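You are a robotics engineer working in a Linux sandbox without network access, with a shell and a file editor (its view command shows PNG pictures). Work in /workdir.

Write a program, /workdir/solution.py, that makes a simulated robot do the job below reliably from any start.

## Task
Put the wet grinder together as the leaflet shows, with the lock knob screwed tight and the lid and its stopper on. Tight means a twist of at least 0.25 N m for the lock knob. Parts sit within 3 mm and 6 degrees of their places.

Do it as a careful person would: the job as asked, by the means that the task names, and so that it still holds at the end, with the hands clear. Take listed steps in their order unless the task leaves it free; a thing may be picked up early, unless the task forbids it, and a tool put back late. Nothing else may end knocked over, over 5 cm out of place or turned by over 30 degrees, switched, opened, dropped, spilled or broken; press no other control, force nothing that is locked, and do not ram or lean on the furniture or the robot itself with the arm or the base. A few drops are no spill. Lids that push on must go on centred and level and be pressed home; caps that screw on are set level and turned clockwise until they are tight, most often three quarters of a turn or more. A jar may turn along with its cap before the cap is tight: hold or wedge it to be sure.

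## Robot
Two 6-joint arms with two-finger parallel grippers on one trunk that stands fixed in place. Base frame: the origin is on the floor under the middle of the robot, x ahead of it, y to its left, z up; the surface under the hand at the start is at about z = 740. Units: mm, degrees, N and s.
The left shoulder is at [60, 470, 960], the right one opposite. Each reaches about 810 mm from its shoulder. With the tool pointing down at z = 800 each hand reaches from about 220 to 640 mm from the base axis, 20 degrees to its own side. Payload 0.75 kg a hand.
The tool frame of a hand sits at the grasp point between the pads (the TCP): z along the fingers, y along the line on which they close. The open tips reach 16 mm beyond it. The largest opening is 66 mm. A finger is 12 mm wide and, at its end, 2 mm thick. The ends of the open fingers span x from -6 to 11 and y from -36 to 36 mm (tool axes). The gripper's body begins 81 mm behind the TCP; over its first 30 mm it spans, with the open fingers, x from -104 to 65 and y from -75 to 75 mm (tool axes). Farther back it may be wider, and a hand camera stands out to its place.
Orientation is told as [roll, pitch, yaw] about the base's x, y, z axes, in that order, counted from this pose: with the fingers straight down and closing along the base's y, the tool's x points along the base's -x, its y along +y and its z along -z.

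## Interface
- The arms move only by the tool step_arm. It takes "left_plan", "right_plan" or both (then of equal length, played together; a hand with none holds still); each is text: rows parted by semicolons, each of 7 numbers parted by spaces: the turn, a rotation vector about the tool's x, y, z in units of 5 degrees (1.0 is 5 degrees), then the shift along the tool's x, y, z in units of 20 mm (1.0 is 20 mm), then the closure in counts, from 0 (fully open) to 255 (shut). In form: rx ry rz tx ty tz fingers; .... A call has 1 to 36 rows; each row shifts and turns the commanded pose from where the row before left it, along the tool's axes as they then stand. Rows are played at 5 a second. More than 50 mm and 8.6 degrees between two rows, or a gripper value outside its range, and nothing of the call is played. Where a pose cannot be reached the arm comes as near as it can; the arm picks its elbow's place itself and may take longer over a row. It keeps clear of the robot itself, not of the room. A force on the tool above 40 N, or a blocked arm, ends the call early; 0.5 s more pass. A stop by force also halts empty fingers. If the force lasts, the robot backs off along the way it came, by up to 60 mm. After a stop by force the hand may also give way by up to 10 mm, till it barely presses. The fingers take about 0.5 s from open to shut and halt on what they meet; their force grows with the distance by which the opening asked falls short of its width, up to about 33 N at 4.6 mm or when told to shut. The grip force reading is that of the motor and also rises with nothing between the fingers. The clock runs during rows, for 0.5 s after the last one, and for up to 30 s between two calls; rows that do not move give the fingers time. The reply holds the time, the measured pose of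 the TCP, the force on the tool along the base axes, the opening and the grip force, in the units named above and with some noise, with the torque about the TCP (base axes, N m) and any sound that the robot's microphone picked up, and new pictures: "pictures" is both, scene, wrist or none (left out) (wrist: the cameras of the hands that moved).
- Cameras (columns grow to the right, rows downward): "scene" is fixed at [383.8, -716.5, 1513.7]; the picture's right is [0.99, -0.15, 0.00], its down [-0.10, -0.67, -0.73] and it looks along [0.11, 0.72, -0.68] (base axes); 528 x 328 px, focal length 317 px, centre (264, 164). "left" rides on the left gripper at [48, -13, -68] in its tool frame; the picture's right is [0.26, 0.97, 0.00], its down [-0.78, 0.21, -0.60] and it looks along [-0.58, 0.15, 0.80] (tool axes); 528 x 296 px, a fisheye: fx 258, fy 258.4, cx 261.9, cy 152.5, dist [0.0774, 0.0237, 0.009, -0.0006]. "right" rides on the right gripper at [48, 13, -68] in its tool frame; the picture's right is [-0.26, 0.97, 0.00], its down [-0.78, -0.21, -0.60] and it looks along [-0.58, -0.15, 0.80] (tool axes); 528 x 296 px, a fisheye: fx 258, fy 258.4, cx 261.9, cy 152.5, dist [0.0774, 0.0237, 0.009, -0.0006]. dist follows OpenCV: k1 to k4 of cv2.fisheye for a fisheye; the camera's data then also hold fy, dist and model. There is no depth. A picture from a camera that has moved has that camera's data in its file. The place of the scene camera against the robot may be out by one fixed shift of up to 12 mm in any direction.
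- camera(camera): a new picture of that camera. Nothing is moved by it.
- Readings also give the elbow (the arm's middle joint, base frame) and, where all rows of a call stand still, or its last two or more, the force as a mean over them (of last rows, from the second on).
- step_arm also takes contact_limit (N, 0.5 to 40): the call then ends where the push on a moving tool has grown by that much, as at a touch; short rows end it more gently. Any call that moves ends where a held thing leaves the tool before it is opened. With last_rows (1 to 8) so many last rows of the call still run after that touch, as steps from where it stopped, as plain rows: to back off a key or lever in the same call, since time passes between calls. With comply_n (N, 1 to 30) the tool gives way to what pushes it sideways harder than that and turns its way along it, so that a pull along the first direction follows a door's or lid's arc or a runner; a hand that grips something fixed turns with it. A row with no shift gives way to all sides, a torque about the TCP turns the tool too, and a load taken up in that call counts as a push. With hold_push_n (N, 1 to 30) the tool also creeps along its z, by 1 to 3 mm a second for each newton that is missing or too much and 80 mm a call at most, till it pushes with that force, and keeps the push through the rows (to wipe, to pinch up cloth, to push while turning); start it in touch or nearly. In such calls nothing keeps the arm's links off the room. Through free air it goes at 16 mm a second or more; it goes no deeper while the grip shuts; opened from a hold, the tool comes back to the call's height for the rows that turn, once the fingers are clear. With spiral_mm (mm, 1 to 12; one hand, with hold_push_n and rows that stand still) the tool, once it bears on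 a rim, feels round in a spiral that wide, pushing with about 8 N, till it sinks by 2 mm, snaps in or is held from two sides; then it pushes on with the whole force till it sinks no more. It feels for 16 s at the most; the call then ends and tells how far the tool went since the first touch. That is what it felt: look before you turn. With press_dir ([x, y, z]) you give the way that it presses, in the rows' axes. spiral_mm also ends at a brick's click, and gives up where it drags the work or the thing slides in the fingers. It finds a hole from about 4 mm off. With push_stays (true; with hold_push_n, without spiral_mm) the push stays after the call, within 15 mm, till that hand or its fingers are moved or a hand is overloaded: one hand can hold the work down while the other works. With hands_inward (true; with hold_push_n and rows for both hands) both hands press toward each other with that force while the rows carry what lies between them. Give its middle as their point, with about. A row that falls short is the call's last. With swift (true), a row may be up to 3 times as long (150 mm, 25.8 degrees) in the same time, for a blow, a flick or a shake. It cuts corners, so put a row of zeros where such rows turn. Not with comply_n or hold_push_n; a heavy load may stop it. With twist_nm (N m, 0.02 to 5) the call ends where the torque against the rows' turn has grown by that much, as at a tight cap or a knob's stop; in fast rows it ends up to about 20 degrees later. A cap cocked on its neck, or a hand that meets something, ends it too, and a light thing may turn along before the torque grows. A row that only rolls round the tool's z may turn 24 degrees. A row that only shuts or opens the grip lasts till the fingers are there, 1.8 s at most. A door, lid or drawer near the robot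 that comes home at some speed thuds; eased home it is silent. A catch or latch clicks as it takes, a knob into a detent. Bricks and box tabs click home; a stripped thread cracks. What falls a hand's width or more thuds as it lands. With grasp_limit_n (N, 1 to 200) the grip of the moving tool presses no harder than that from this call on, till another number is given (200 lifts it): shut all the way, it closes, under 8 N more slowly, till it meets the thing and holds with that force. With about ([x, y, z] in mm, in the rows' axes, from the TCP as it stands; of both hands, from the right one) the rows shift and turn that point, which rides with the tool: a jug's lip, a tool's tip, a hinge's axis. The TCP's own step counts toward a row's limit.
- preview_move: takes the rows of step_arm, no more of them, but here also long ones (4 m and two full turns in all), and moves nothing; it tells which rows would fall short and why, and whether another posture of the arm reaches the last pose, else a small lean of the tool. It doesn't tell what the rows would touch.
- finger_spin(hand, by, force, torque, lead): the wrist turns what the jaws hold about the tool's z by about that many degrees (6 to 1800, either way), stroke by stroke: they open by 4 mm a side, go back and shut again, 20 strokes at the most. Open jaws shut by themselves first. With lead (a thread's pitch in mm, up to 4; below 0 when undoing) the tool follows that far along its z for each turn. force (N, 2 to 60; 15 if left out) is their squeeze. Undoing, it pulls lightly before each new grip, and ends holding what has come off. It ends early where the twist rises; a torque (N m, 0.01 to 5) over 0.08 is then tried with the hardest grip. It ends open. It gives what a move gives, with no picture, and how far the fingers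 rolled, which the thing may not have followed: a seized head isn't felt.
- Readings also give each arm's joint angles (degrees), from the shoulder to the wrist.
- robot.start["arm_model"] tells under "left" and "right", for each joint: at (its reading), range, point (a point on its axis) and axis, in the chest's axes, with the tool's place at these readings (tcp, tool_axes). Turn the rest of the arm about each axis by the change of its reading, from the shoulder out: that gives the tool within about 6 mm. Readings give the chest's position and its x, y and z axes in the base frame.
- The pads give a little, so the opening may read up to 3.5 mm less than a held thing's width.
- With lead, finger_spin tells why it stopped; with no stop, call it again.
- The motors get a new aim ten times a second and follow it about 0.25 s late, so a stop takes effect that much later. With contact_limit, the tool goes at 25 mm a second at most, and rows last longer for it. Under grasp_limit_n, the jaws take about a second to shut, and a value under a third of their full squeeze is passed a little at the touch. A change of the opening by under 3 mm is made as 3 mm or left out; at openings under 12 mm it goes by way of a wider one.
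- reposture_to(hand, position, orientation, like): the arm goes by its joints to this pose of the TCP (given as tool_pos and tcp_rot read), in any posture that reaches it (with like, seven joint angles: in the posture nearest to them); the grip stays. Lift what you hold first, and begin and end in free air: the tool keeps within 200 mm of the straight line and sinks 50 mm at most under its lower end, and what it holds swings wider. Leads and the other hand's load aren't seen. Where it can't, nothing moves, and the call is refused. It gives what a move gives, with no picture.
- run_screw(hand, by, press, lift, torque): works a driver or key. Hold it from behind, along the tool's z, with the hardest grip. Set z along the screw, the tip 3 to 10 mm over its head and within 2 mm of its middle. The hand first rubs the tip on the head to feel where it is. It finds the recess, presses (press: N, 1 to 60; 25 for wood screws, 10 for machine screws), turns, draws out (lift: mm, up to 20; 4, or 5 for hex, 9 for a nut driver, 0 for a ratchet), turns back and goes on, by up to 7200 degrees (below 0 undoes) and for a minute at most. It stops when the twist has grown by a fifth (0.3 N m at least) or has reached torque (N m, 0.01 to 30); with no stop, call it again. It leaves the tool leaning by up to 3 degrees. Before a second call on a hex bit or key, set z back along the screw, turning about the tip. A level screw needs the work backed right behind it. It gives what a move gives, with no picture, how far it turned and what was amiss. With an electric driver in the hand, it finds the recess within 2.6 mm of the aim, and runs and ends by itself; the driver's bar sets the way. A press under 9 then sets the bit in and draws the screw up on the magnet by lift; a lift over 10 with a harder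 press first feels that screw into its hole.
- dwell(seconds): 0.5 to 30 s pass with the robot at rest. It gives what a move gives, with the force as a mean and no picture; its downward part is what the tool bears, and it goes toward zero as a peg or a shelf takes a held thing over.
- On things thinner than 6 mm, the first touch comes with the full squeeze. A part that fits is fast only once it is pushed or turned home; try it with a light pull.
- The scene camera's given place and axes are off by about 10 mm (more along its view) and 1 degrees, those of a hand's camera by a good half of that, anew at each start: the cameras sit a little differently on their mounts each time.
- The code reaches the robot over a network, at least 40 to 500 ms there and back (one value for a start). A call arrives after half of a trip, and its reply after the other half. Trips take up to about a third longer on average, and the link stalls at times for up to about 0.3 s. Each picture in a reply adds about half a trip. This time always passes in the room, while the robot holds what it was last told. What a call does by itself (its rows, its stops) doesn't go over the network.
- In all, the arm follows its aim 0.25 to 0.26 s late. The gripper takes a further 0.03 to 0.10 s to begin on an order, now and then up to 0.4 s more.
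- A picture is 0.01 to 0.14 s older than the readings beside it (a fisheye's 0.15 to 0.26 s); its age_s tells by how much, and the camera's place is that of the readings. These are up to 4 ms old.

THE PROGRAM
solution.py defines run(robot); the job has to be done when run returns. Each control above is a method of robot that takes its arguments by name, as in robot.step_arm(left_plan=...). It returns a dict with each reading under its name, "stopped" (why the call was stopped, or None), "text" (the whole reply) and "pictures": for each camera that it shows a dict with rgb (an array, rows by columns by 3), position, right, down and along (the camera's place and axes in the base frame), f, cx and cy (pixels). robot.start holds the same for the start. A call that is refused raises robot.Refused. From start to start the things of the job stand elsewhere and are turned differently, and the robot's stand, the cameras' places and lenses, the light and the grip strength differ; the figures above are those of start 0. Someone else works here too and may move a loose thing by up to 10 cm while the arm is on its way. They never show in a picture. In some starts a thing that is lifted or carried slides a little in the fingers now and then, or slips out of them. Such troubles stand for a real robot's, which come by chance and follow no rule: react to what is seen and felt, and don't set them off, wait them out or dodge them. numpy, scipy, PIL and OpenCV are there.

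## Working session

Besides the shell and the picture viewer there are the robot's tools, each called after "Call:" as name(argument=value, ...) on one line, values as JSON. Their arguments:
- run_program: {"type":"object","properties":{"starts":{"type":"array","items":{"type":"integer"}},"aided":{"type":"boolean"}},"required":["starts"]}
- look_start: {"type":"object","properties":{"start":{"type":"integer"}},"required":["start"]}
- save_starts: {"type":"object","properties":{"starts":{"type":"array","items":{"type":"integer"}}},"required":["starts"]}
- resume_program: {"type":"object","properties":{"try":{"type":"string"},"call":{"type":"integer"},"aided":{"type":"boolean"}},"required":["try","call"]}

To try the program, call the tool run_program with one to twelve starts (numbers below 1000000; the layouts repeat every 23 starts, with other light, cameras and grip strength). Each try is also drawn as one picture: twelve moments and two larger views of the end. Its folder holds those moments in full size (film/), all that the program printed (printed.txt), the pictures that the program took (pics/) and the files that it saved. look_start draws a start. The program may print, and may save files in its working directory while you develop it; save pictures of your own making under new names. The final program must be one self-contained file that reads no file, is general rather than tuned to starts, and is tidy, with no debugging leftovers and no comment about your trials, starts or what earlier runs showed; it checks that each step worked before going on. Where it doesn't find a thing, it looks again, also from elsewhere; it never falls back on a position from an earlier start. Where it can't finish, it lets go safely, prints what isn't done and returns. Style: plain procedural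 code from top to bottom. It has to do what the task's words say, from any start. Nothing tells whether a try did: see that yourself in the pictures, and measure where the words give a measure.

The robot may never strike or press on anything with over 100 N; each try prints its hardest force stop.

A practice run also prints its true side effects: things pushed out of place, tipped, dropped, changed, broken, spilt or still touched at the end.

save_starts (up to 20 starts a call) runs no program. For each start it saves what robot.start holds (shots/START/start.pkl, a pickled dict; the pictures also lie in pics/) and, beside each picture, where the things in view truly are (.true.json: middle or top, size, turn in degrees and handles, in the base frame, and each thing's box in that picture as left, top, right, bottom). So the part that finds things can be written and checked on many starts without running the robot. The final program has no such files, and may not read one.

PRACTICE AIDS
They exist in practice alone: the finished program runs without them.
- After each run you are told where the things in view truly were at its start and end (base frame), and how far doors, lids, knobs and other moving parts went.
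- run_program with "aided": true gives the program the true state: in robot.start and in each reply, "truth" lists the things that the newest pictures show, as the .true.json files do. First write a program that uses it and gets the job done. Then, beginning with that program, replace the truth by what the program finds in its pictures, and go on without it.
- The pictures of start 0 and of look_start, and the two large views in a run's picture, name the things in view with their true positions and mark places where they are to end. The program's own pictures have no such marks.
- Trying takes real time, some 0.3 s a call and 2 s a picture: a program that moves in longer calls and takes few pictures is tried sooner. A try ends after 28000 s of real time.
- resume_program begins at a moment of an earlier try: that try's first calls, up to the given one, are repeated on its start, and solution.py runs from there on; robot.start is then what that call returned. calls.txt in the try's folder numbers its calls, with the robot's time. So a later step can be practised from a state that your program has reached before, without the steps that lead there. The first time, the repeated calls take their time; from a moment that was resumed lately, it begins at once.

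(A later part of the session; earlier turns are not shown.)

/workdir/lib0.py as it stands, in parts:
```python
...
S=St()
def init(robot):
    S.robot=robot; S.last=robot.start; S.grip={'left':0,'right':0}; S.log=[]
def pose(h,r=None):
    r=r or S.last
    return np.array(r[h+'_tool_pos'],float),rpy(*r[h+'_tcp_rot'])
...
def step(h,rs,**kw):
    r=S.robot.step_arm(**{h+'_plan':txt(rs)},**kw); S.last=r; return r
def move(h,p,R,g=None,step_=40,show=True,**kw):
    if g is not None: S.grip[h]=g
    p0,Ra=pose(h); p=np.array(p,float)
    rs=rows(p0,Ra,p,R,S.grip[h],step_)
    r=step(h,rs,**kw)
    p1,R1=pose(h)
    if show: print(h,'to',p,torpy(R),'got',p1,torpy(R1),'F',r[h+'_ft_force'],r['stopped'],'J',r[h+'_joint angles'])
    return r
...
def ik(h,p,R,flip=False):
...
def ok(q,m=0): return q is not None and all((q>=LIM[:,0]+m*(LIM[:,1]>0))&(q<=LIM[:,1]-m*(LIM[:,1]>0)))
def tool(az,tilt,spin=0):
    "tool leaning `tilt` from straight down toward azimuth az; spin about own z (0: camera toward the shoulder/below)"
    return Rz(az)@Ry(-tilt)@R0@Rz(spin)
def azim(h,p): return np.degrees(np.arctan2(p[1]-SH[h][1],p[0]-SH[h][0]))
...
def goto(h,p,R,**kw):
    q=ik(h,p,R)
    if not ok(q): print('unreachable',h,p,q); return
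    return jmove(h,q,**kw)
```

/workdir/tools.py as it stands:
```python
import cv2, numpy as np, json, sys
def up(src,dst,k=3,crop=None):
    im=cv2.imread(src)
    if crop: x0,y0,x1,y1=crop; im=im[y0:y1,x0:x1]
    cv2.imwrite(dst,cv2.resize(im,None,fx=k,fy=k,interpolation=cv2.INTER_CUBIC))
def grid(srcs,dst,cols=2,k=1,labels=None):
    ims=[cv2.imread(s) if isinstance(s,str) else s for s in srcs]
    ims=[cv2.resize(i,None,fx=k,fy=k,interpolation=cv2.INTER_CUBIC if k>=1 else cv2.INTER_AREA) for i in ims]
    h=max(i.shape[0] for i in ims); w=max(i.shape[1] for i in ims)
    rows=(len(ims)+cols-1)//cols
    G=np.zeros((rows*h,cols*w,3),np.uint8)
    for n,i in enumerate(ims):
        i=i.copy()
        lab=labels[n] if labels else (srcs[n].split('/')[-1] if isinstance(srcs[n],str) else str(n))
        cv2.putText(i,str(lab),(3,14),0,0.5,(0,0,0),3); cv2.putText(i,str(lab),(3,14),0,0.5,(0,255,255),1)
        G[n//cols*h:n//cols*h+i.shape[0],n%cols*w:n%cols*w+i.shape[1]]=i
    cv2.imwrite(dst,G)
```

Call:
run_program(starts=[0], aided=true)

```text
start 0: the program ran to its end; ended at 25 s after 14 calls; force stops 0; side effects: none; picture: runs/005_start0/film.png
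truly, at the start (base frame, mm): grinder base middle [500.0, 86.0, 875.0], turned -76.0 degrees; grinder drum middle [390.0, 421.0, 795.0], turned 86.0 degrees; roller holder middle [680.0, -166.0, 771.0], turned 92.0 degrees; stone roller middle [419.0, -137.0, 782.0], turned -90.0 degrees; batter wiper middle [390.0, -368.0, 785.0], turned -90.0 degrees; stone roller middle [419.0, -242.0, 782.0], turned -90.0 degrees; batter wiper middle [450.0, -368.0, 785.0], turned -90.0 degrees; pressure plate middle [576.0, -198.0, 756.0], turned 180.0 degrees; buffer ring middle [736.0, -302.0, 746.0], turned -155.0 degrees; grinder lid middle [645.0, 496.0, 792.0], turned 73.0 degrees; lid stopper middle [508.0, -305.0, 763.0], turned 90.0 degrees; lock knob middle [643.0, -360.0, 752.0], turned 77.0 degrees; draining board middle [490.0, -260.0, 751.0], turned -90.0 degrees
truly, at the end (base frame, mm): grinder base middle [500.0, 86.0, 875.0], turned -76.0 degrees; grinder drum middle [390.0, 421.0, 795.0], turned 86.0 degrees; roller holder middle [680.0, -166.0, 771.0], turned 92.0 degrees; stone roller middle [419.0, -137.0, 782.0], turned -90.0 degrees; batter wiper middle [390.0, -368.0, 785.0], turned -90.0 degrees; stone roller middle [419.0, -242.0, 782.0], turned -90.0 degrees; batter wiper middle [450.0, -368.0, 785.0], turned -90.0 degrees; pressure plate middle [576.0, -198.0, 756.0], turned 180.0 degrees; buffer ring middle [736.0, -302.0, 746.0], turned -155.0 degrees; grinder lid middle [645.0, 496.0, 792.0], turned 73.0 degrees; lid stopper middle [508.0, -305.0, 763.0], turned 90.0 degrees; lock knob middle [643.0, -360.0, 752.0], turned 77.0 degrees; wet grinder leaflet middle [879.0, -41.0, 873.0], turned -83.0 degrees; draining board middle [490.0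, -260.0, 751.0], turned -90.0 degrees
right jmove [25.  18.2  0.  72.5  0.  59.3  0. ] got [25.  19.1  0.  72.1  0.5 60.   0.3] [-0.2  1.6 -7.5] F [7.4, 4.3, 1.1] None
right jmove [24.  46.8  0.  46.5  0.  21.7 -0. ] got [24.2 46.4  0.  45.4  1.3 23.2 -1.3] [-2.2  3.1  9.8] F [-15.3, -5.5, -1.5] None
right jmove [24.  57.7  0.  40.4  0.  12.   0. ] got [23.8 58.6  0.  39.1  2.3 12.3 -2.4] [ 2.5 -0.4 -2.4] F [-16.3, -5.2, 0.7] None
right jmove [24.  59.5  0.  36.6  0.  33.8  0. ] got [23.8 59.7  0.  36.3 -0.8 32.8  0.7] [ 4.5 -2.8  3.9] F [0.7, 0.2, 1.4] None
right jmove [31.  59.5  0.  36.6  0.  33.8 -0. ] got [31.1 59.8  0.  36.8  0.1 34.1 -0.2] [-1.5 -0.  -5.5] F [8.6, 6.2, 0.7] None
right jmove [31.  57.7  0.  40.4  0.  12.   0. ] got [31.1 59.2  0.  39.8  0.2 13.1 -0.4] [ -0.8   0.6 -19.1] F [6.4, 3.3, -2.9] None
right jmove [31.  54.   0.  39.2  0.  11.8 -0. ] got [31.1 53.2  0.  40.7 -0.7 10.6  0.7] [-1.2 -0.5  1.7] F [10.6, 7.3, -2.1] None
right jmove [24.  23.5  0.  73.9  0.  42.6  0. ] got [24.2 22.7  0.  74.7  0.7 41.1 -0.2] [-1.   3.7  5.9] F [10.2, 5.0, -0.6] None
left jmove [20.  18.5  0.  66.3  0.  65.2  0. ] got [19.9 18.7  0.  66.   0.6 66.3 -0.1] [-2.   0.2 -2.4] F [-10.3, 3.8, -3.5] None
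left jmove [26.  49.6  0.  39.8  0.  15.5  0. ] got [25.7 50.5  0.  38.2 -0.1 16.7 -0.3] [ 3.8  3.4 -0.9] F [-16.3, 8.6, -1.1] None
left jmove [28.  58.   0.  37.2  0.   6.8  0. ] got [28.1 58.7  0.  35.7  1.4  7.9 -1.6] [ 0.1 -3.  -0.7] F [-17.5, 9.2, 0.0] None
left jmove [28.  60.6  0.  35.3  0.  19.1  0. ] got [28.1 61.2  0.  34.3  0.2 18.9  0.1] [ 0.7 -2.9  1.4] F [-16.1, 9.1, 1.1] None
left jmove [33.  62.4  0.  36.2  0.   9.4 -0. ] got [33.2 63.   0.  34.7 -0.9 10.2  0.5] [ 0.1 -2.6  0.8] F [3.5, -2.3, 2.3] None
left jmove [33.  58.   0.  37.2  0.   6.8 -0. ] got [33.2 58.8  0.  38.3 -2.   6.3  1.9] [ -1.4  -1.4 -18.6] F [18.3, -13.3, -1.3] None
```

```bash
cd /workdir; ls runs/005_start0/pics | grep png | tr '\n' ' '; python3 -c "
from tools import *
import glob
fs=sorted(glob.glob('runs/005_start0/pics/*.png'))[3:]
ims=[cv2.imread(f)[::-1,::-1] for f in fs]
grid(ims,'tmp/a.png',3,1,[f.split('/')[-1] for f in fs])
"
```

```text
000_left.png 000_right.png 000_scene.png 001_right.png 002_right.png 004_right.png 005_right.png 006_right.png 007_right.png 009_right.png 010_right.png 011_left.png 013_left.png 014_left.png 015_left.png 017_left.png 018_left.png 
```

View /workdir/tmp/a.png

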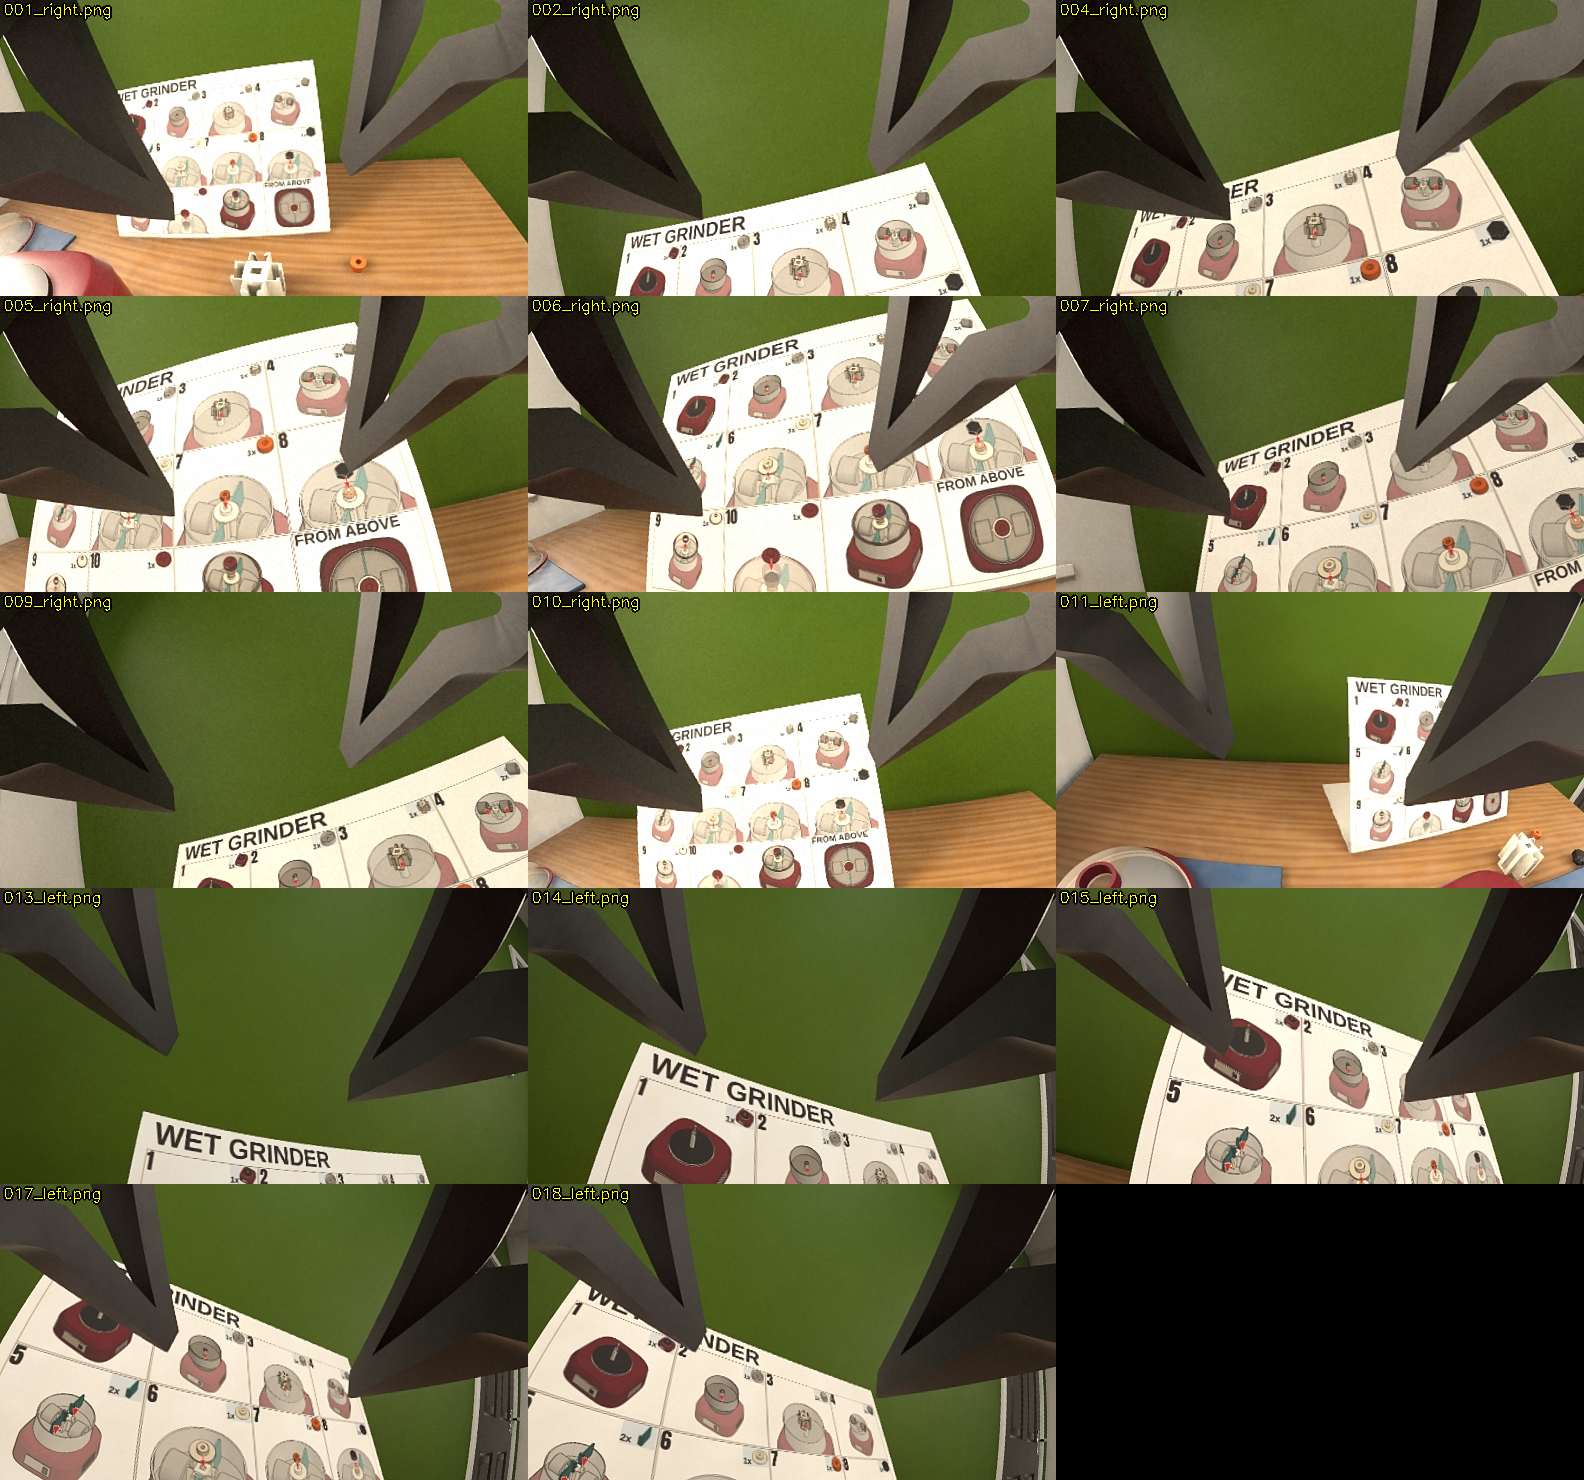

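```bash
cd /workdir; python3 -c "
from tools import *
def g(n,c,k):
    im=cv2.imread(f'runs/005_start0/pics/{n}.png')[::-1,::-1]; x0,y0,x1,y1=c
    im=np.clip(255*(im[y0:y1,x0:x1]/255.)**1.6,0,255).astype(np.uint8)
    return cv2.resize(im,(500,500),interpolation=cv2.INTER_CUBIC)
ims=[g('018_left',(0,120,130,250),4),g('018_left',(140,160,250,270),4),g('004_right',(210,180,320,290),4),g('009_right',(440,170,528,258),4),g('017_left',(0,185,111,296),4),g('007_right',(210,206,300,296),4),g('005_right',(170,140,290,260),4),g('006_right',(400,170,520,290),4),g('006_right',(300,175,410,285),4)]
grid(ims,'tmp/a.png',3,1)
"
```

```text
(no output)
```

View /workdir/tmp/a.png

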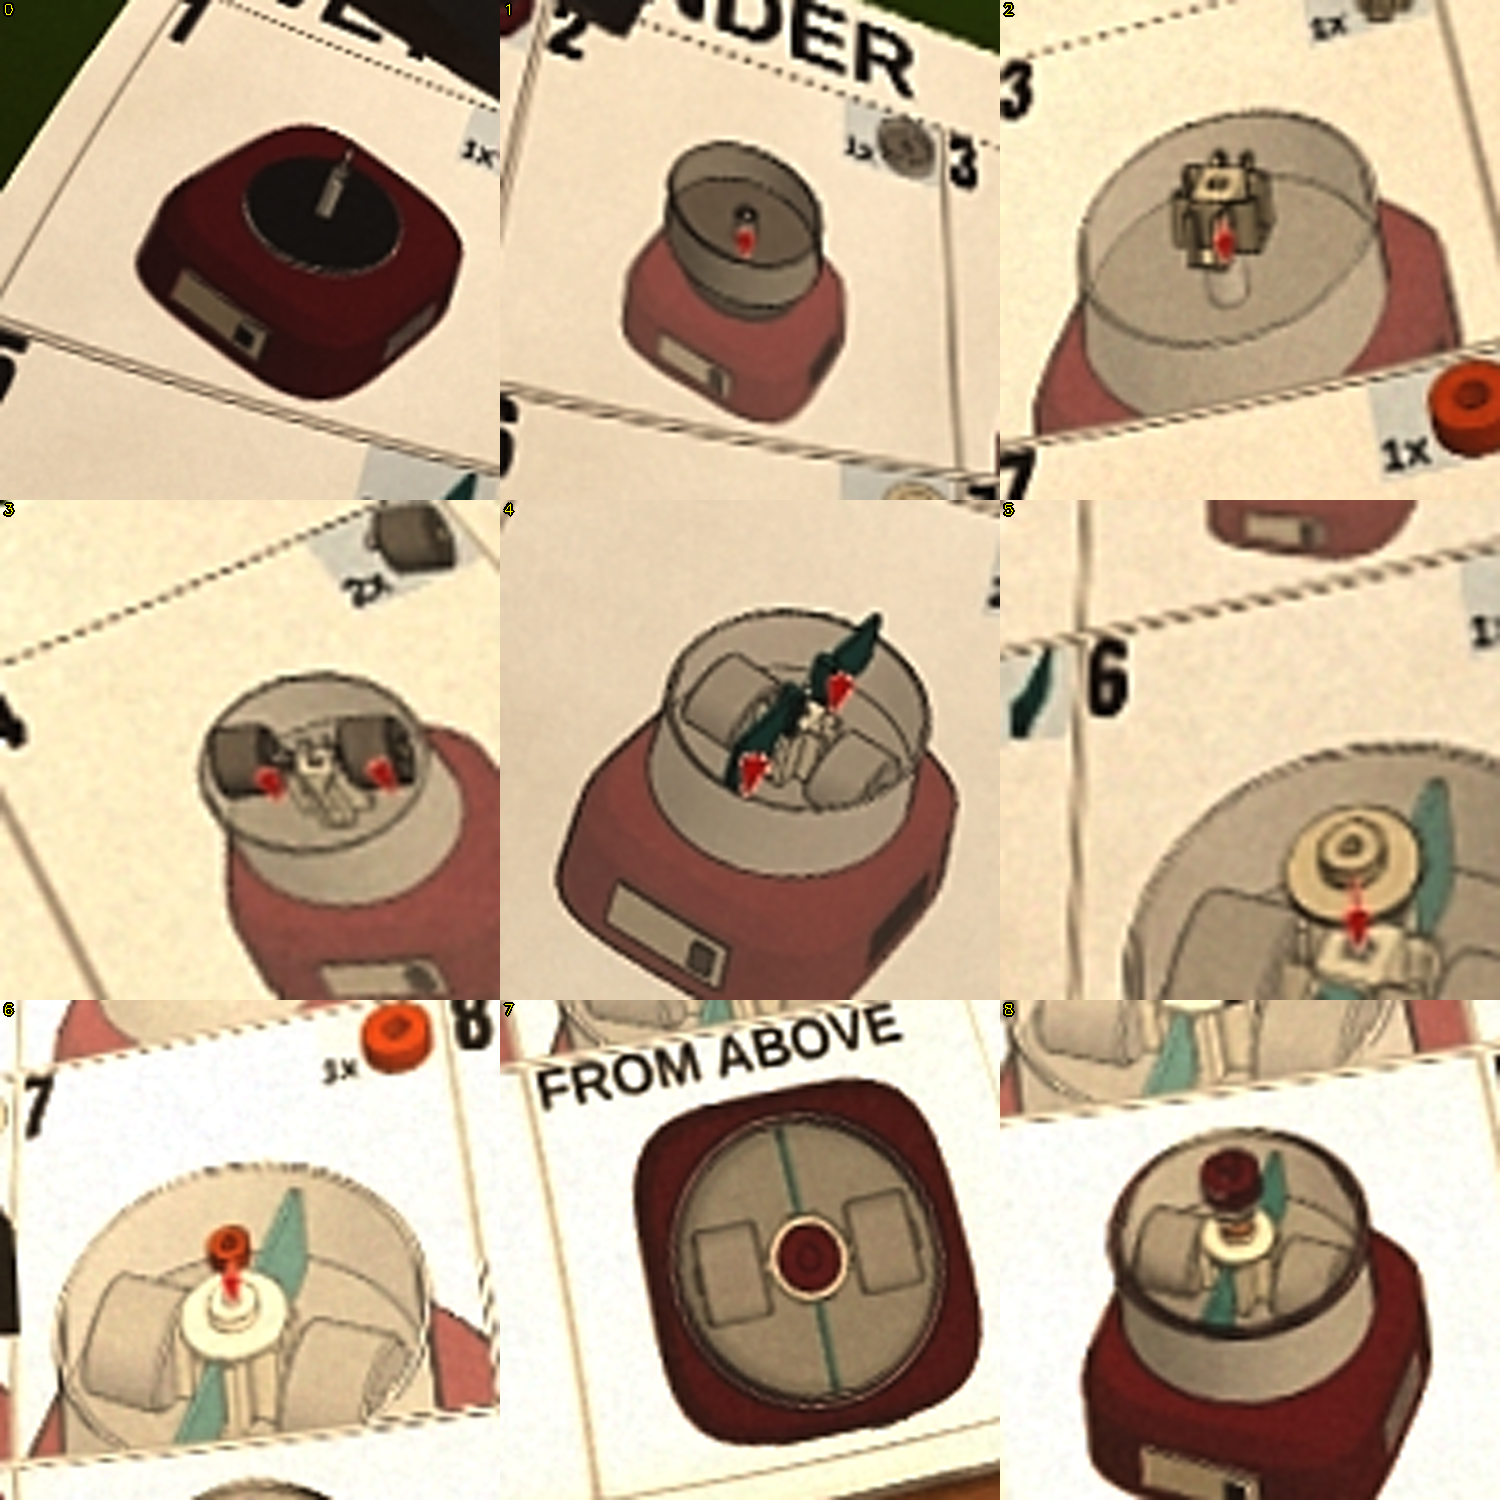

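```bash
cd /workdir; cat >> lib0.py <<'EOF'
def lookpose(h,c,az,t,s,off):
    R=tool(azim(h,c)+az,t,s); return np.array(c,float)-R@np.array(off,float),R
def look(h,c,az,t,s,off=(-5,0,50),name='',pictures='wrist'):
    p,R=lookpose(h,c,az,t,s,off)
    r=goto(h,p,R,show=False)
    if r is None: return
    r=step(h,[[0]*6+[S.grip[h]]],pictures=pictures)
    save(name,r); return r
def save(name,r):
    S.log.append((name,{k:v for k,v in r.items() if k!='text'})); pickle.dump(S.log,open('log.pkl','wb'))
def up(h,z):
    p,R=pose(h); q=ik(h,[p[0],p[1],z],R)
    if ok(q): return move(h,[p[0],p[1],z],R,show=False)
    p1=p-R[:,2]*60; p1[2]=z
    return goto(h,p1,R,show=False)
EOF
cat > /tmp/main.py <<'EOF'
def run(robot):
    init(robot)
    goto('right',[450,-280,980],tool(25,10))
    h='right'
    c=[680,-166,790]
    look(h,c,0,20,0,(0,0,90),'holder')
    look(h,c,0,22,0,(0,0,45),'holder')
    look(h,c,0,22,0,(20,0,45),'holder')
    look(h,c,0,25,90,(0,0,45),'holder')
    look(h,c,0,25,170,(0,0,45),'holder')
    look(h,c,0,45,170,(0,0,55),'holder')
    look(h,c,-25,55,150,(0,0,60),'holder')
    look(h,c,0,40,90,(0,0,65),'holder')
    look(h,c,0,40,0,(0,0,65),'holder')
    look(h,c,0,40,-90,(0,0,65),'holder')
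    look(h,c,0,25,0,(0,0,120),'holder')
    c=[419,-125,790]
    look(h,c,0,0,0,(0,0,120),'roller')
    look(h,c,0,0,0,(0,0,55),'roller')
    look(h,c,0,0,45,(0,0,55),'roller')
    look(h,c,0,0,-45,(0,0,55),'roller')
    c=[419,-215,790]
    look(h,c,0,0,-45,(0,0,55),'roller')
    look(h,c,0,0,-90,(0,0,55),'roller')
    look(h,c,0,0,-150,(0,0,55),'roller')
    look(h,c,0,0,0,(0,0,55),'roller')
    look(h,c,-35,25,0,(0,0,65),'roller')
    look(h,c,0,0,0,(0,0,120),'roller')
    c=[390,-368,800]
    look(h,c,0,0,0,(0,0,100),'wiper')
    look(h,c,-17,0,0,(0,0,50),'wiper')
    look(h,c,-17,30,0,(0,0,60),'wiper')
    look(h,c,-17,0,0,(0,0,50),'wiper')
    look(h,c,0,0,90,(0,0,50),'wiper')
    look(h,[390,-335,810],0,0,100,(0,0,40),'wiper')
    look(h,[390,-335,810],0,0,0,(0,0,40),'wiper')
    look(h,[390,-335,810],0,0,-90,(0,0,40),'wiper')
    look(h,c,0,0,0,(0,0,100),'wiper')
    for nm,c in [('stopper',[508,-305,770]),('plate',[576,-198,760]),('knob',[643,-360,760]),('ring',[736,-302,750])]:
        t=0 if c[0]<600 else 22
        look(h,c,0,t,0,(0,0,110),nm)
        look(h,c,0,t,0,(0,0,35),nm)
        look(h,c,0,t+10,0,(0,0,35),nm)
        look(h,c,0,t,0,(0,0,110),nm)
    goto('right',[400,-400,1000],tool(10,10))
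    h='left'
    goto(h,[380,220,1100],tool(-38,30))
    c=[500,86,1000]
    look(h,c,0,40,0,(0,0,70),'post')
    look(h,c,0,45,0,(0,0,30),'post')
    look(h,[500,86,970],0,50,0,(0,0,45),'post')
    look(h,c,0,45,90,(0,0,40),'post')
    look(h,c,0,45,170,(0,0,40),'post')
    look(h,c,0,45,0,(0,0,70),'post')
    c=[390,421,830]
    look(h,c,0,0,0,(0,0,220),'drum')
    look(h,c,0,0,0,(0,0,120),'drum')
    look(h,c,0,0,0,(0,0,50),'drum')
    look(h,c,0,0,0,(0,0,120),'drum')
    c=[645,496,830]
    look(h,c,0,10,0,(0,0,120),'lid')
    look(h,c,0,10,0,(0,0,50),'lid')
    look(h,c,0,35,0,(0,0,60),'lid')
EOF
cat lib0.py /tmp/main.py > solution.py
```

```text
(no output)
```

Call:
run_program(starts=[0], aided=true)

```text
start 0: the program ran to its end; ended at 225 s after 119 calls; force stops 0; side effects: none; picture: runs/006_start0/film.png
truly, at the start (base frame, mm): grinder base middle [500.0, 86.0, 875.0], turned -76.0 degrees; grinder drum middle [390.0, 421.0, 795.0], turned 86.0 degrees; roller holder middle [680.0, -166.0, 771.0], turned 92.0 degrees; stone roller middle [419.0, -137.0, 782.0], turned -90.0 degrees; batter wiper middle [390.0, -368.0, 785.0], turned -90.0 degrees; stone roller middle [419.0, -242.0, 782.0], turned -90.0 degrees; batter wiper middle [450.0, -368.0, 785.0], turned -90.0 degrees; pressure plate middle [576.0, -198.0, 756.0], turned 180.0 degrees; buffer ring middle [736.0, -302.0, 746.0], turned -155.0 degrees; grinder lid middle [645.0, 496.0, 792.0], turned 73.0 degrees; lid stopper middle [508.0, -305.0, 763.0], turned 90.0 degrees; lock knob middle [643.0, -360.0, 752.0], turned 77.0 degrees; draining board middle [490.0, -260.0, 751.0], turned -90.0 degrees
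truly, at the end (base frame, mm): grinder base middle [500.0, 86.0, 875.0], turned -76.0 degrees; grinder drum middle [390.0, 421.0, 795.0], turned 86.0 degrees; roller holder middle [680.0, -166.0, 771.0], turned 92.0 degrees; stone roller middle [419.0, -137.0, 782.0], turned -90.0 degrees; batter wiper middle [390.0, -368.0, 785.0], turned -90.0 degrees; stone roller middle [419.0, -242.0, 782.0], turned -90.0 degrees; batter wiper middle [450.0, -368.0, 785.0], turned -90.0 degrees; pressure plate middle [483.0, -224.0, 756.0], turned 178.0 degrees; buffer ring middle [736.0, -302.0, 746.0], turned -155.0 degrees; grinder lid middle [645.0, 496.0, 792.0], turned 73.0 degrees; lid stopper middle [508.0, -305.0, 763.0], turned 90.0 degrees; lock knob middle [643.0, -360.0, 752.0], turned 77.0 degrees; draining board middle [510.0, 414.0, 744.0], turned -94.0 degrees; draining board middle [490.0, -260.0, 751.0], turned -90.0 degrees
right jmove [26.1  9.3  0.  94.1 -0.2 66.6  1.1] got [26.2 10.   0.  93.7  0.4 67.1  1.4] [-1.1  2.8 -3.5] F [7.7, 4.9, 0.7] None
unreachable right [ 681.5 -165.3  839.2] None
unreachable right [ 723.3 -305.2  782.5] None
right jmove [ 11.8  -7.4   0.  110.6  -0.3  66.8   1.9] got [ 12.   -8.6   0.  110.4  -0.2  66.3   1.5] [1.7 1.9 8.9] F [6.1, 2.0, 0.0] None
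left jmove [ 38.  -10.    0.   98.7   0.   61.4  -0. ] got [38.2 -9.5  0.  98.3  0.1 62.   0.2] [-0.7 -1.8 -2.8] F [5.7, -6.1, 3.6] None
```

```bash
cd /workdir; ls runs/006_start0; cat >> tools.py <<'EOF'
import pickle,glob
def log(run):
    d=glob.glob(f'/workdir/runs/{run}*')[0]
    return pickle.load(open(d+'/log.pkl','rb'))
def bgr(p): return np.ascontiguousarray(p['rgb'][:,:,::-1])
def sheet(L,names,dst='tmp/a.png',cols=3,k=1,crop=None,flip=False):
    ims=[];labs=[]
    for i,(n,r) in enumerate(L):
        if n in names or i in names:
            for c,p in r.get('pictures',{}).items():
                im=bgr(p)
                if crop: im=im[crop[1]:crop[3],crop[0]:crop[2]]
                ims.append(im[::-1,::-1] if flip else im); labs.append(f'{i} {n} {c}')
    grid(ims,dst,cols,k,labs)
EOF
python3 -c "
from tools import *
L=log('006'); sheet(L,['holder'],cols=3,k=2,crop=(135,0,395,200))
"
```

```text
calls.txt
film
film.png
log.pkl
pics
printed.txt
solution.py
```

View /workdir/tmp/a.png

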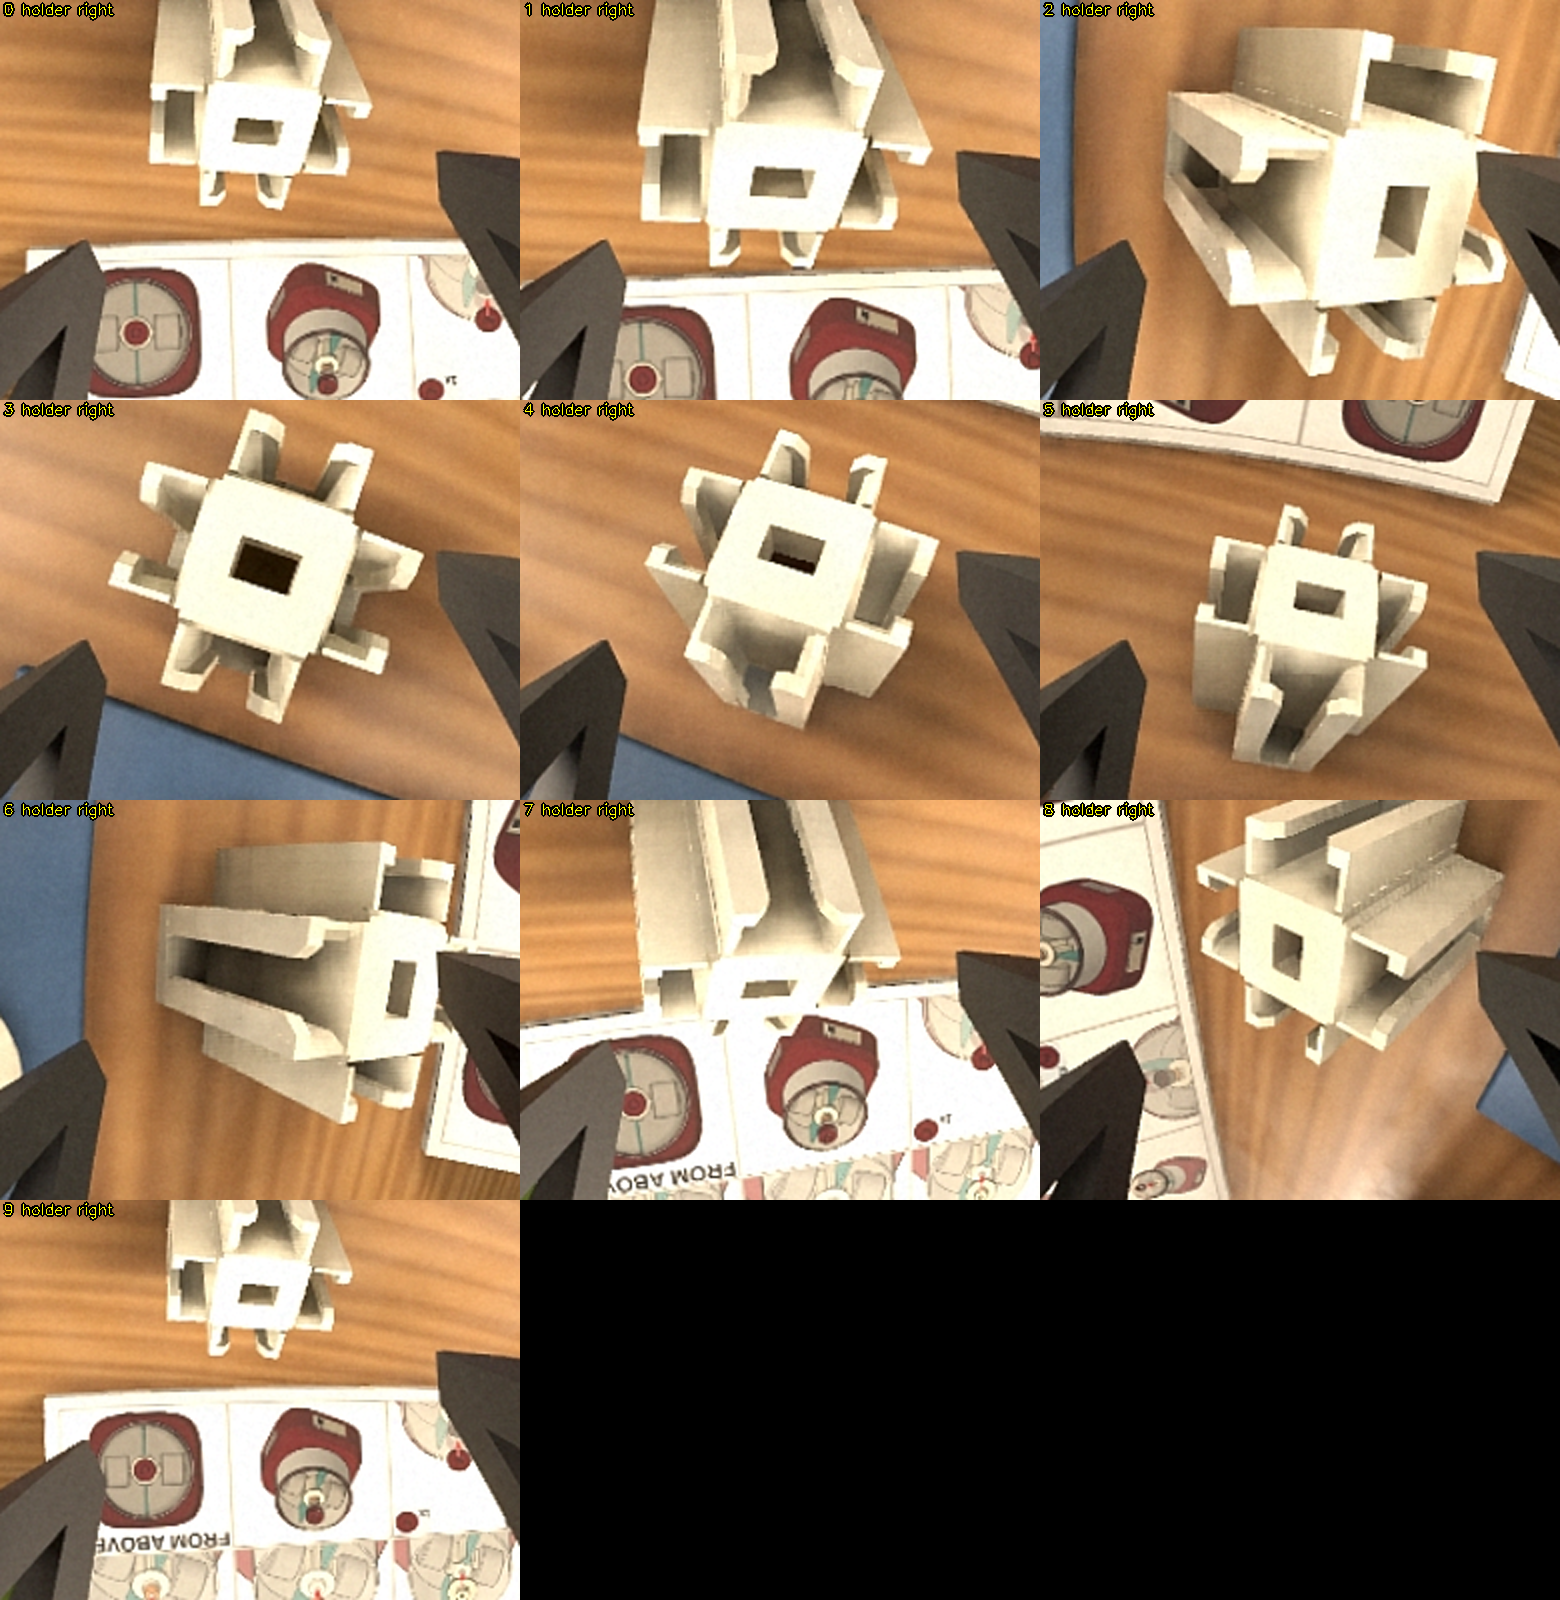

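```bash
cd /workdir; python3 -c "
from tools import *
L=log('006'); sheet(L,['roller'],cols=3,k=1.4,crop=(80,0,450,230)); sheet(L,['wiper'],'tmp/b.png',cols=3,k=1.4,crop=(80,0,450,260))
"
```

```text
(no output)
```

View /workdir/tmp/a.png

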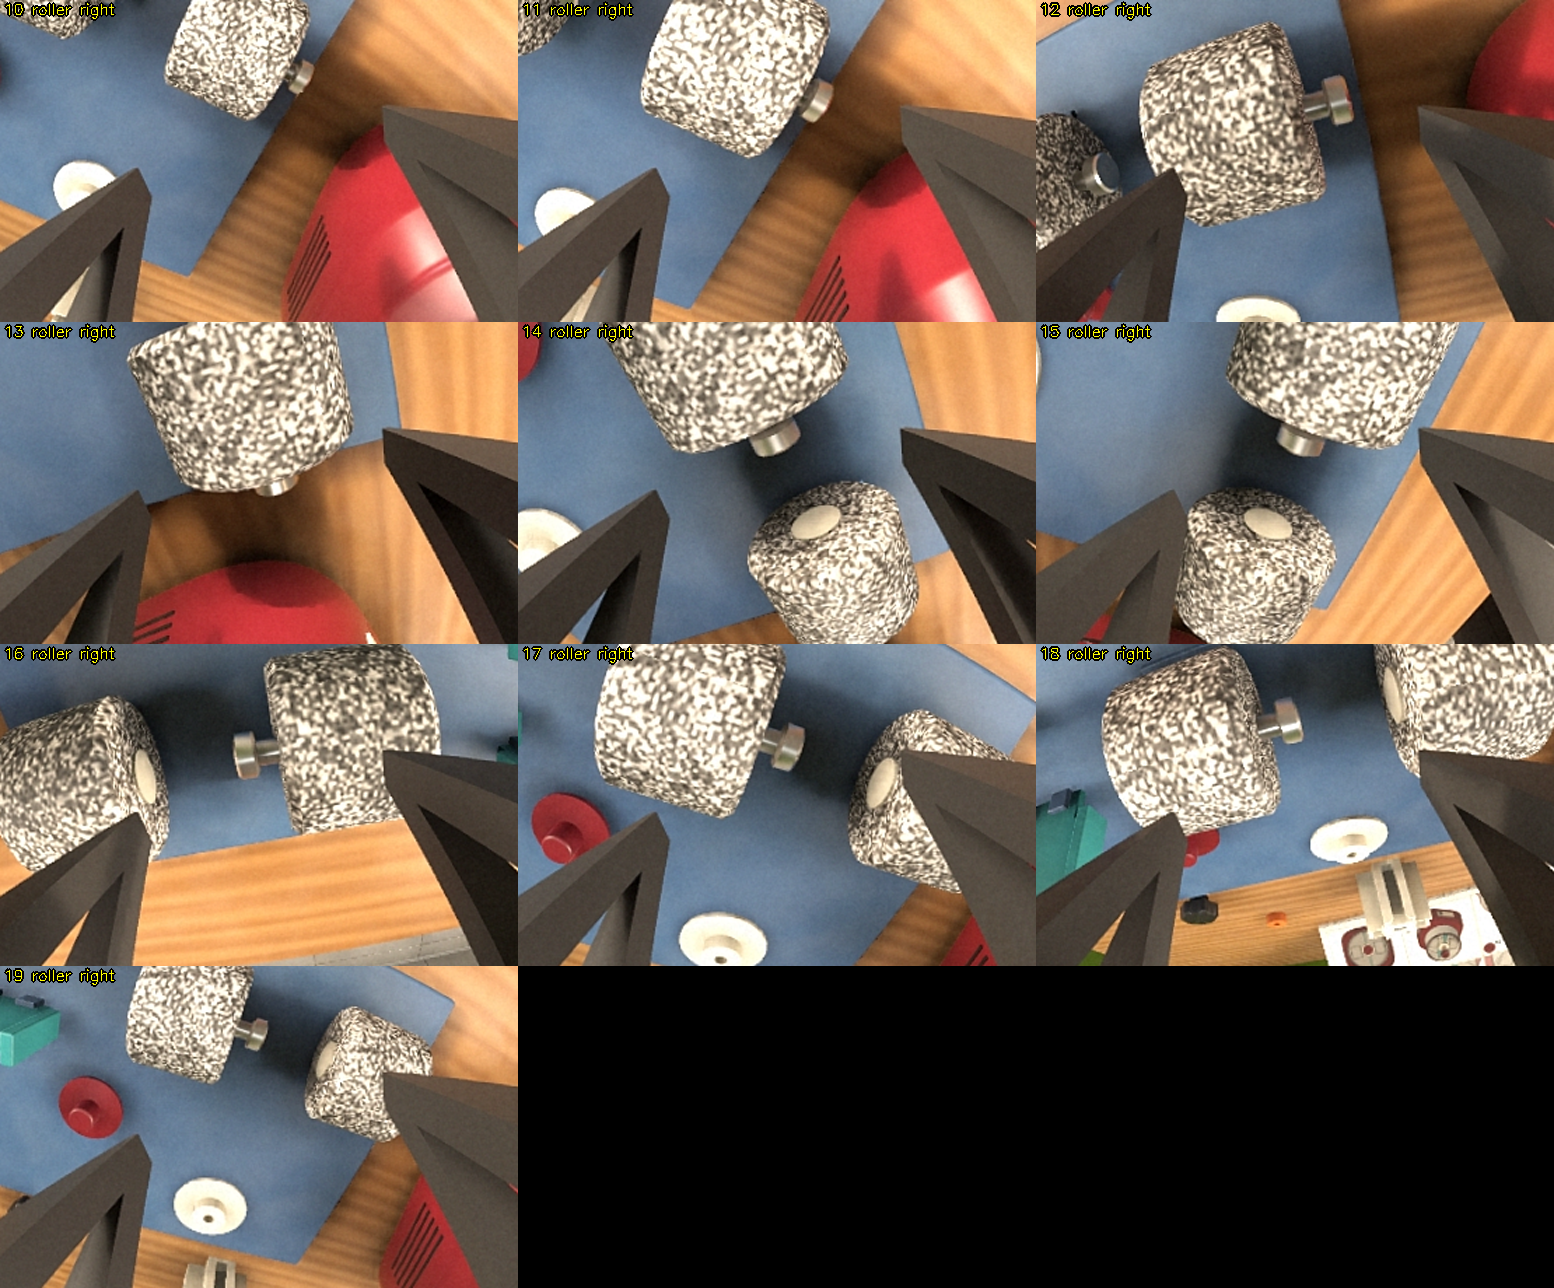

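View /workdir/tmp/b.png

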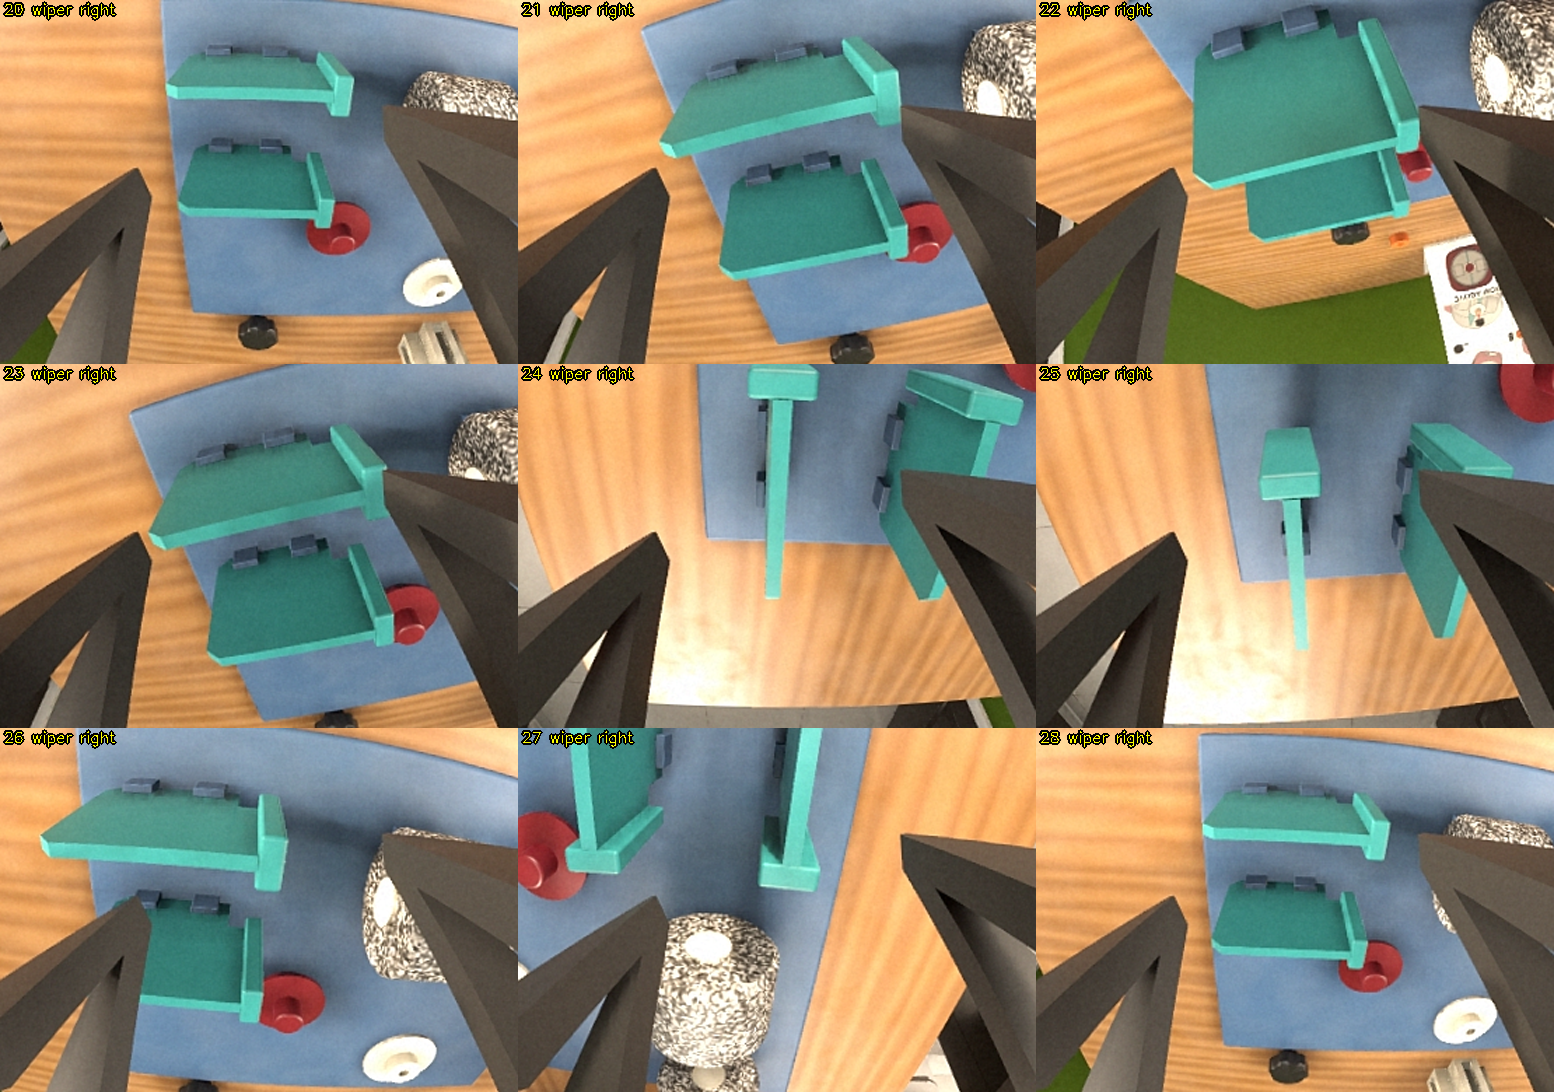

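```bash
cd /workdir; python3 -c "
from tools import *
L=log('006'); print([(i,n) for i,(n,r) in enumerate(L)][29:]); sheet(L,['stopper','plate','knob','ring'],cols=4,k=1.7,crop=(150,0,380,160)); sheet(L,['post','drum','lid'],'tmp/b.png',cols=3,k=1)
"
```

```text
[(29, 'stopper'), (30, 'stopper'), (31, 'stopper'), (32, 'stopper'), (33, 'plate'), (34, 'plate'), (35, 'plate'), (36, 'plate'), (37, 'knob'), (38, 'knob'), (39, 'knob'), (40, 'knob'), (41, 'ring'), (42, 'ring'), (43, 'ring'), (44, 'post'), (45, 'post'), (46, 'post'), (47, 'post'), (48, 'post'), (49, 'post'), (50, 'drum'), (51, 'drum'), (52, 'drum'), (53, 'drum'), (54, 'lid'), (55, 'lid'), (56, 'lid')]
```

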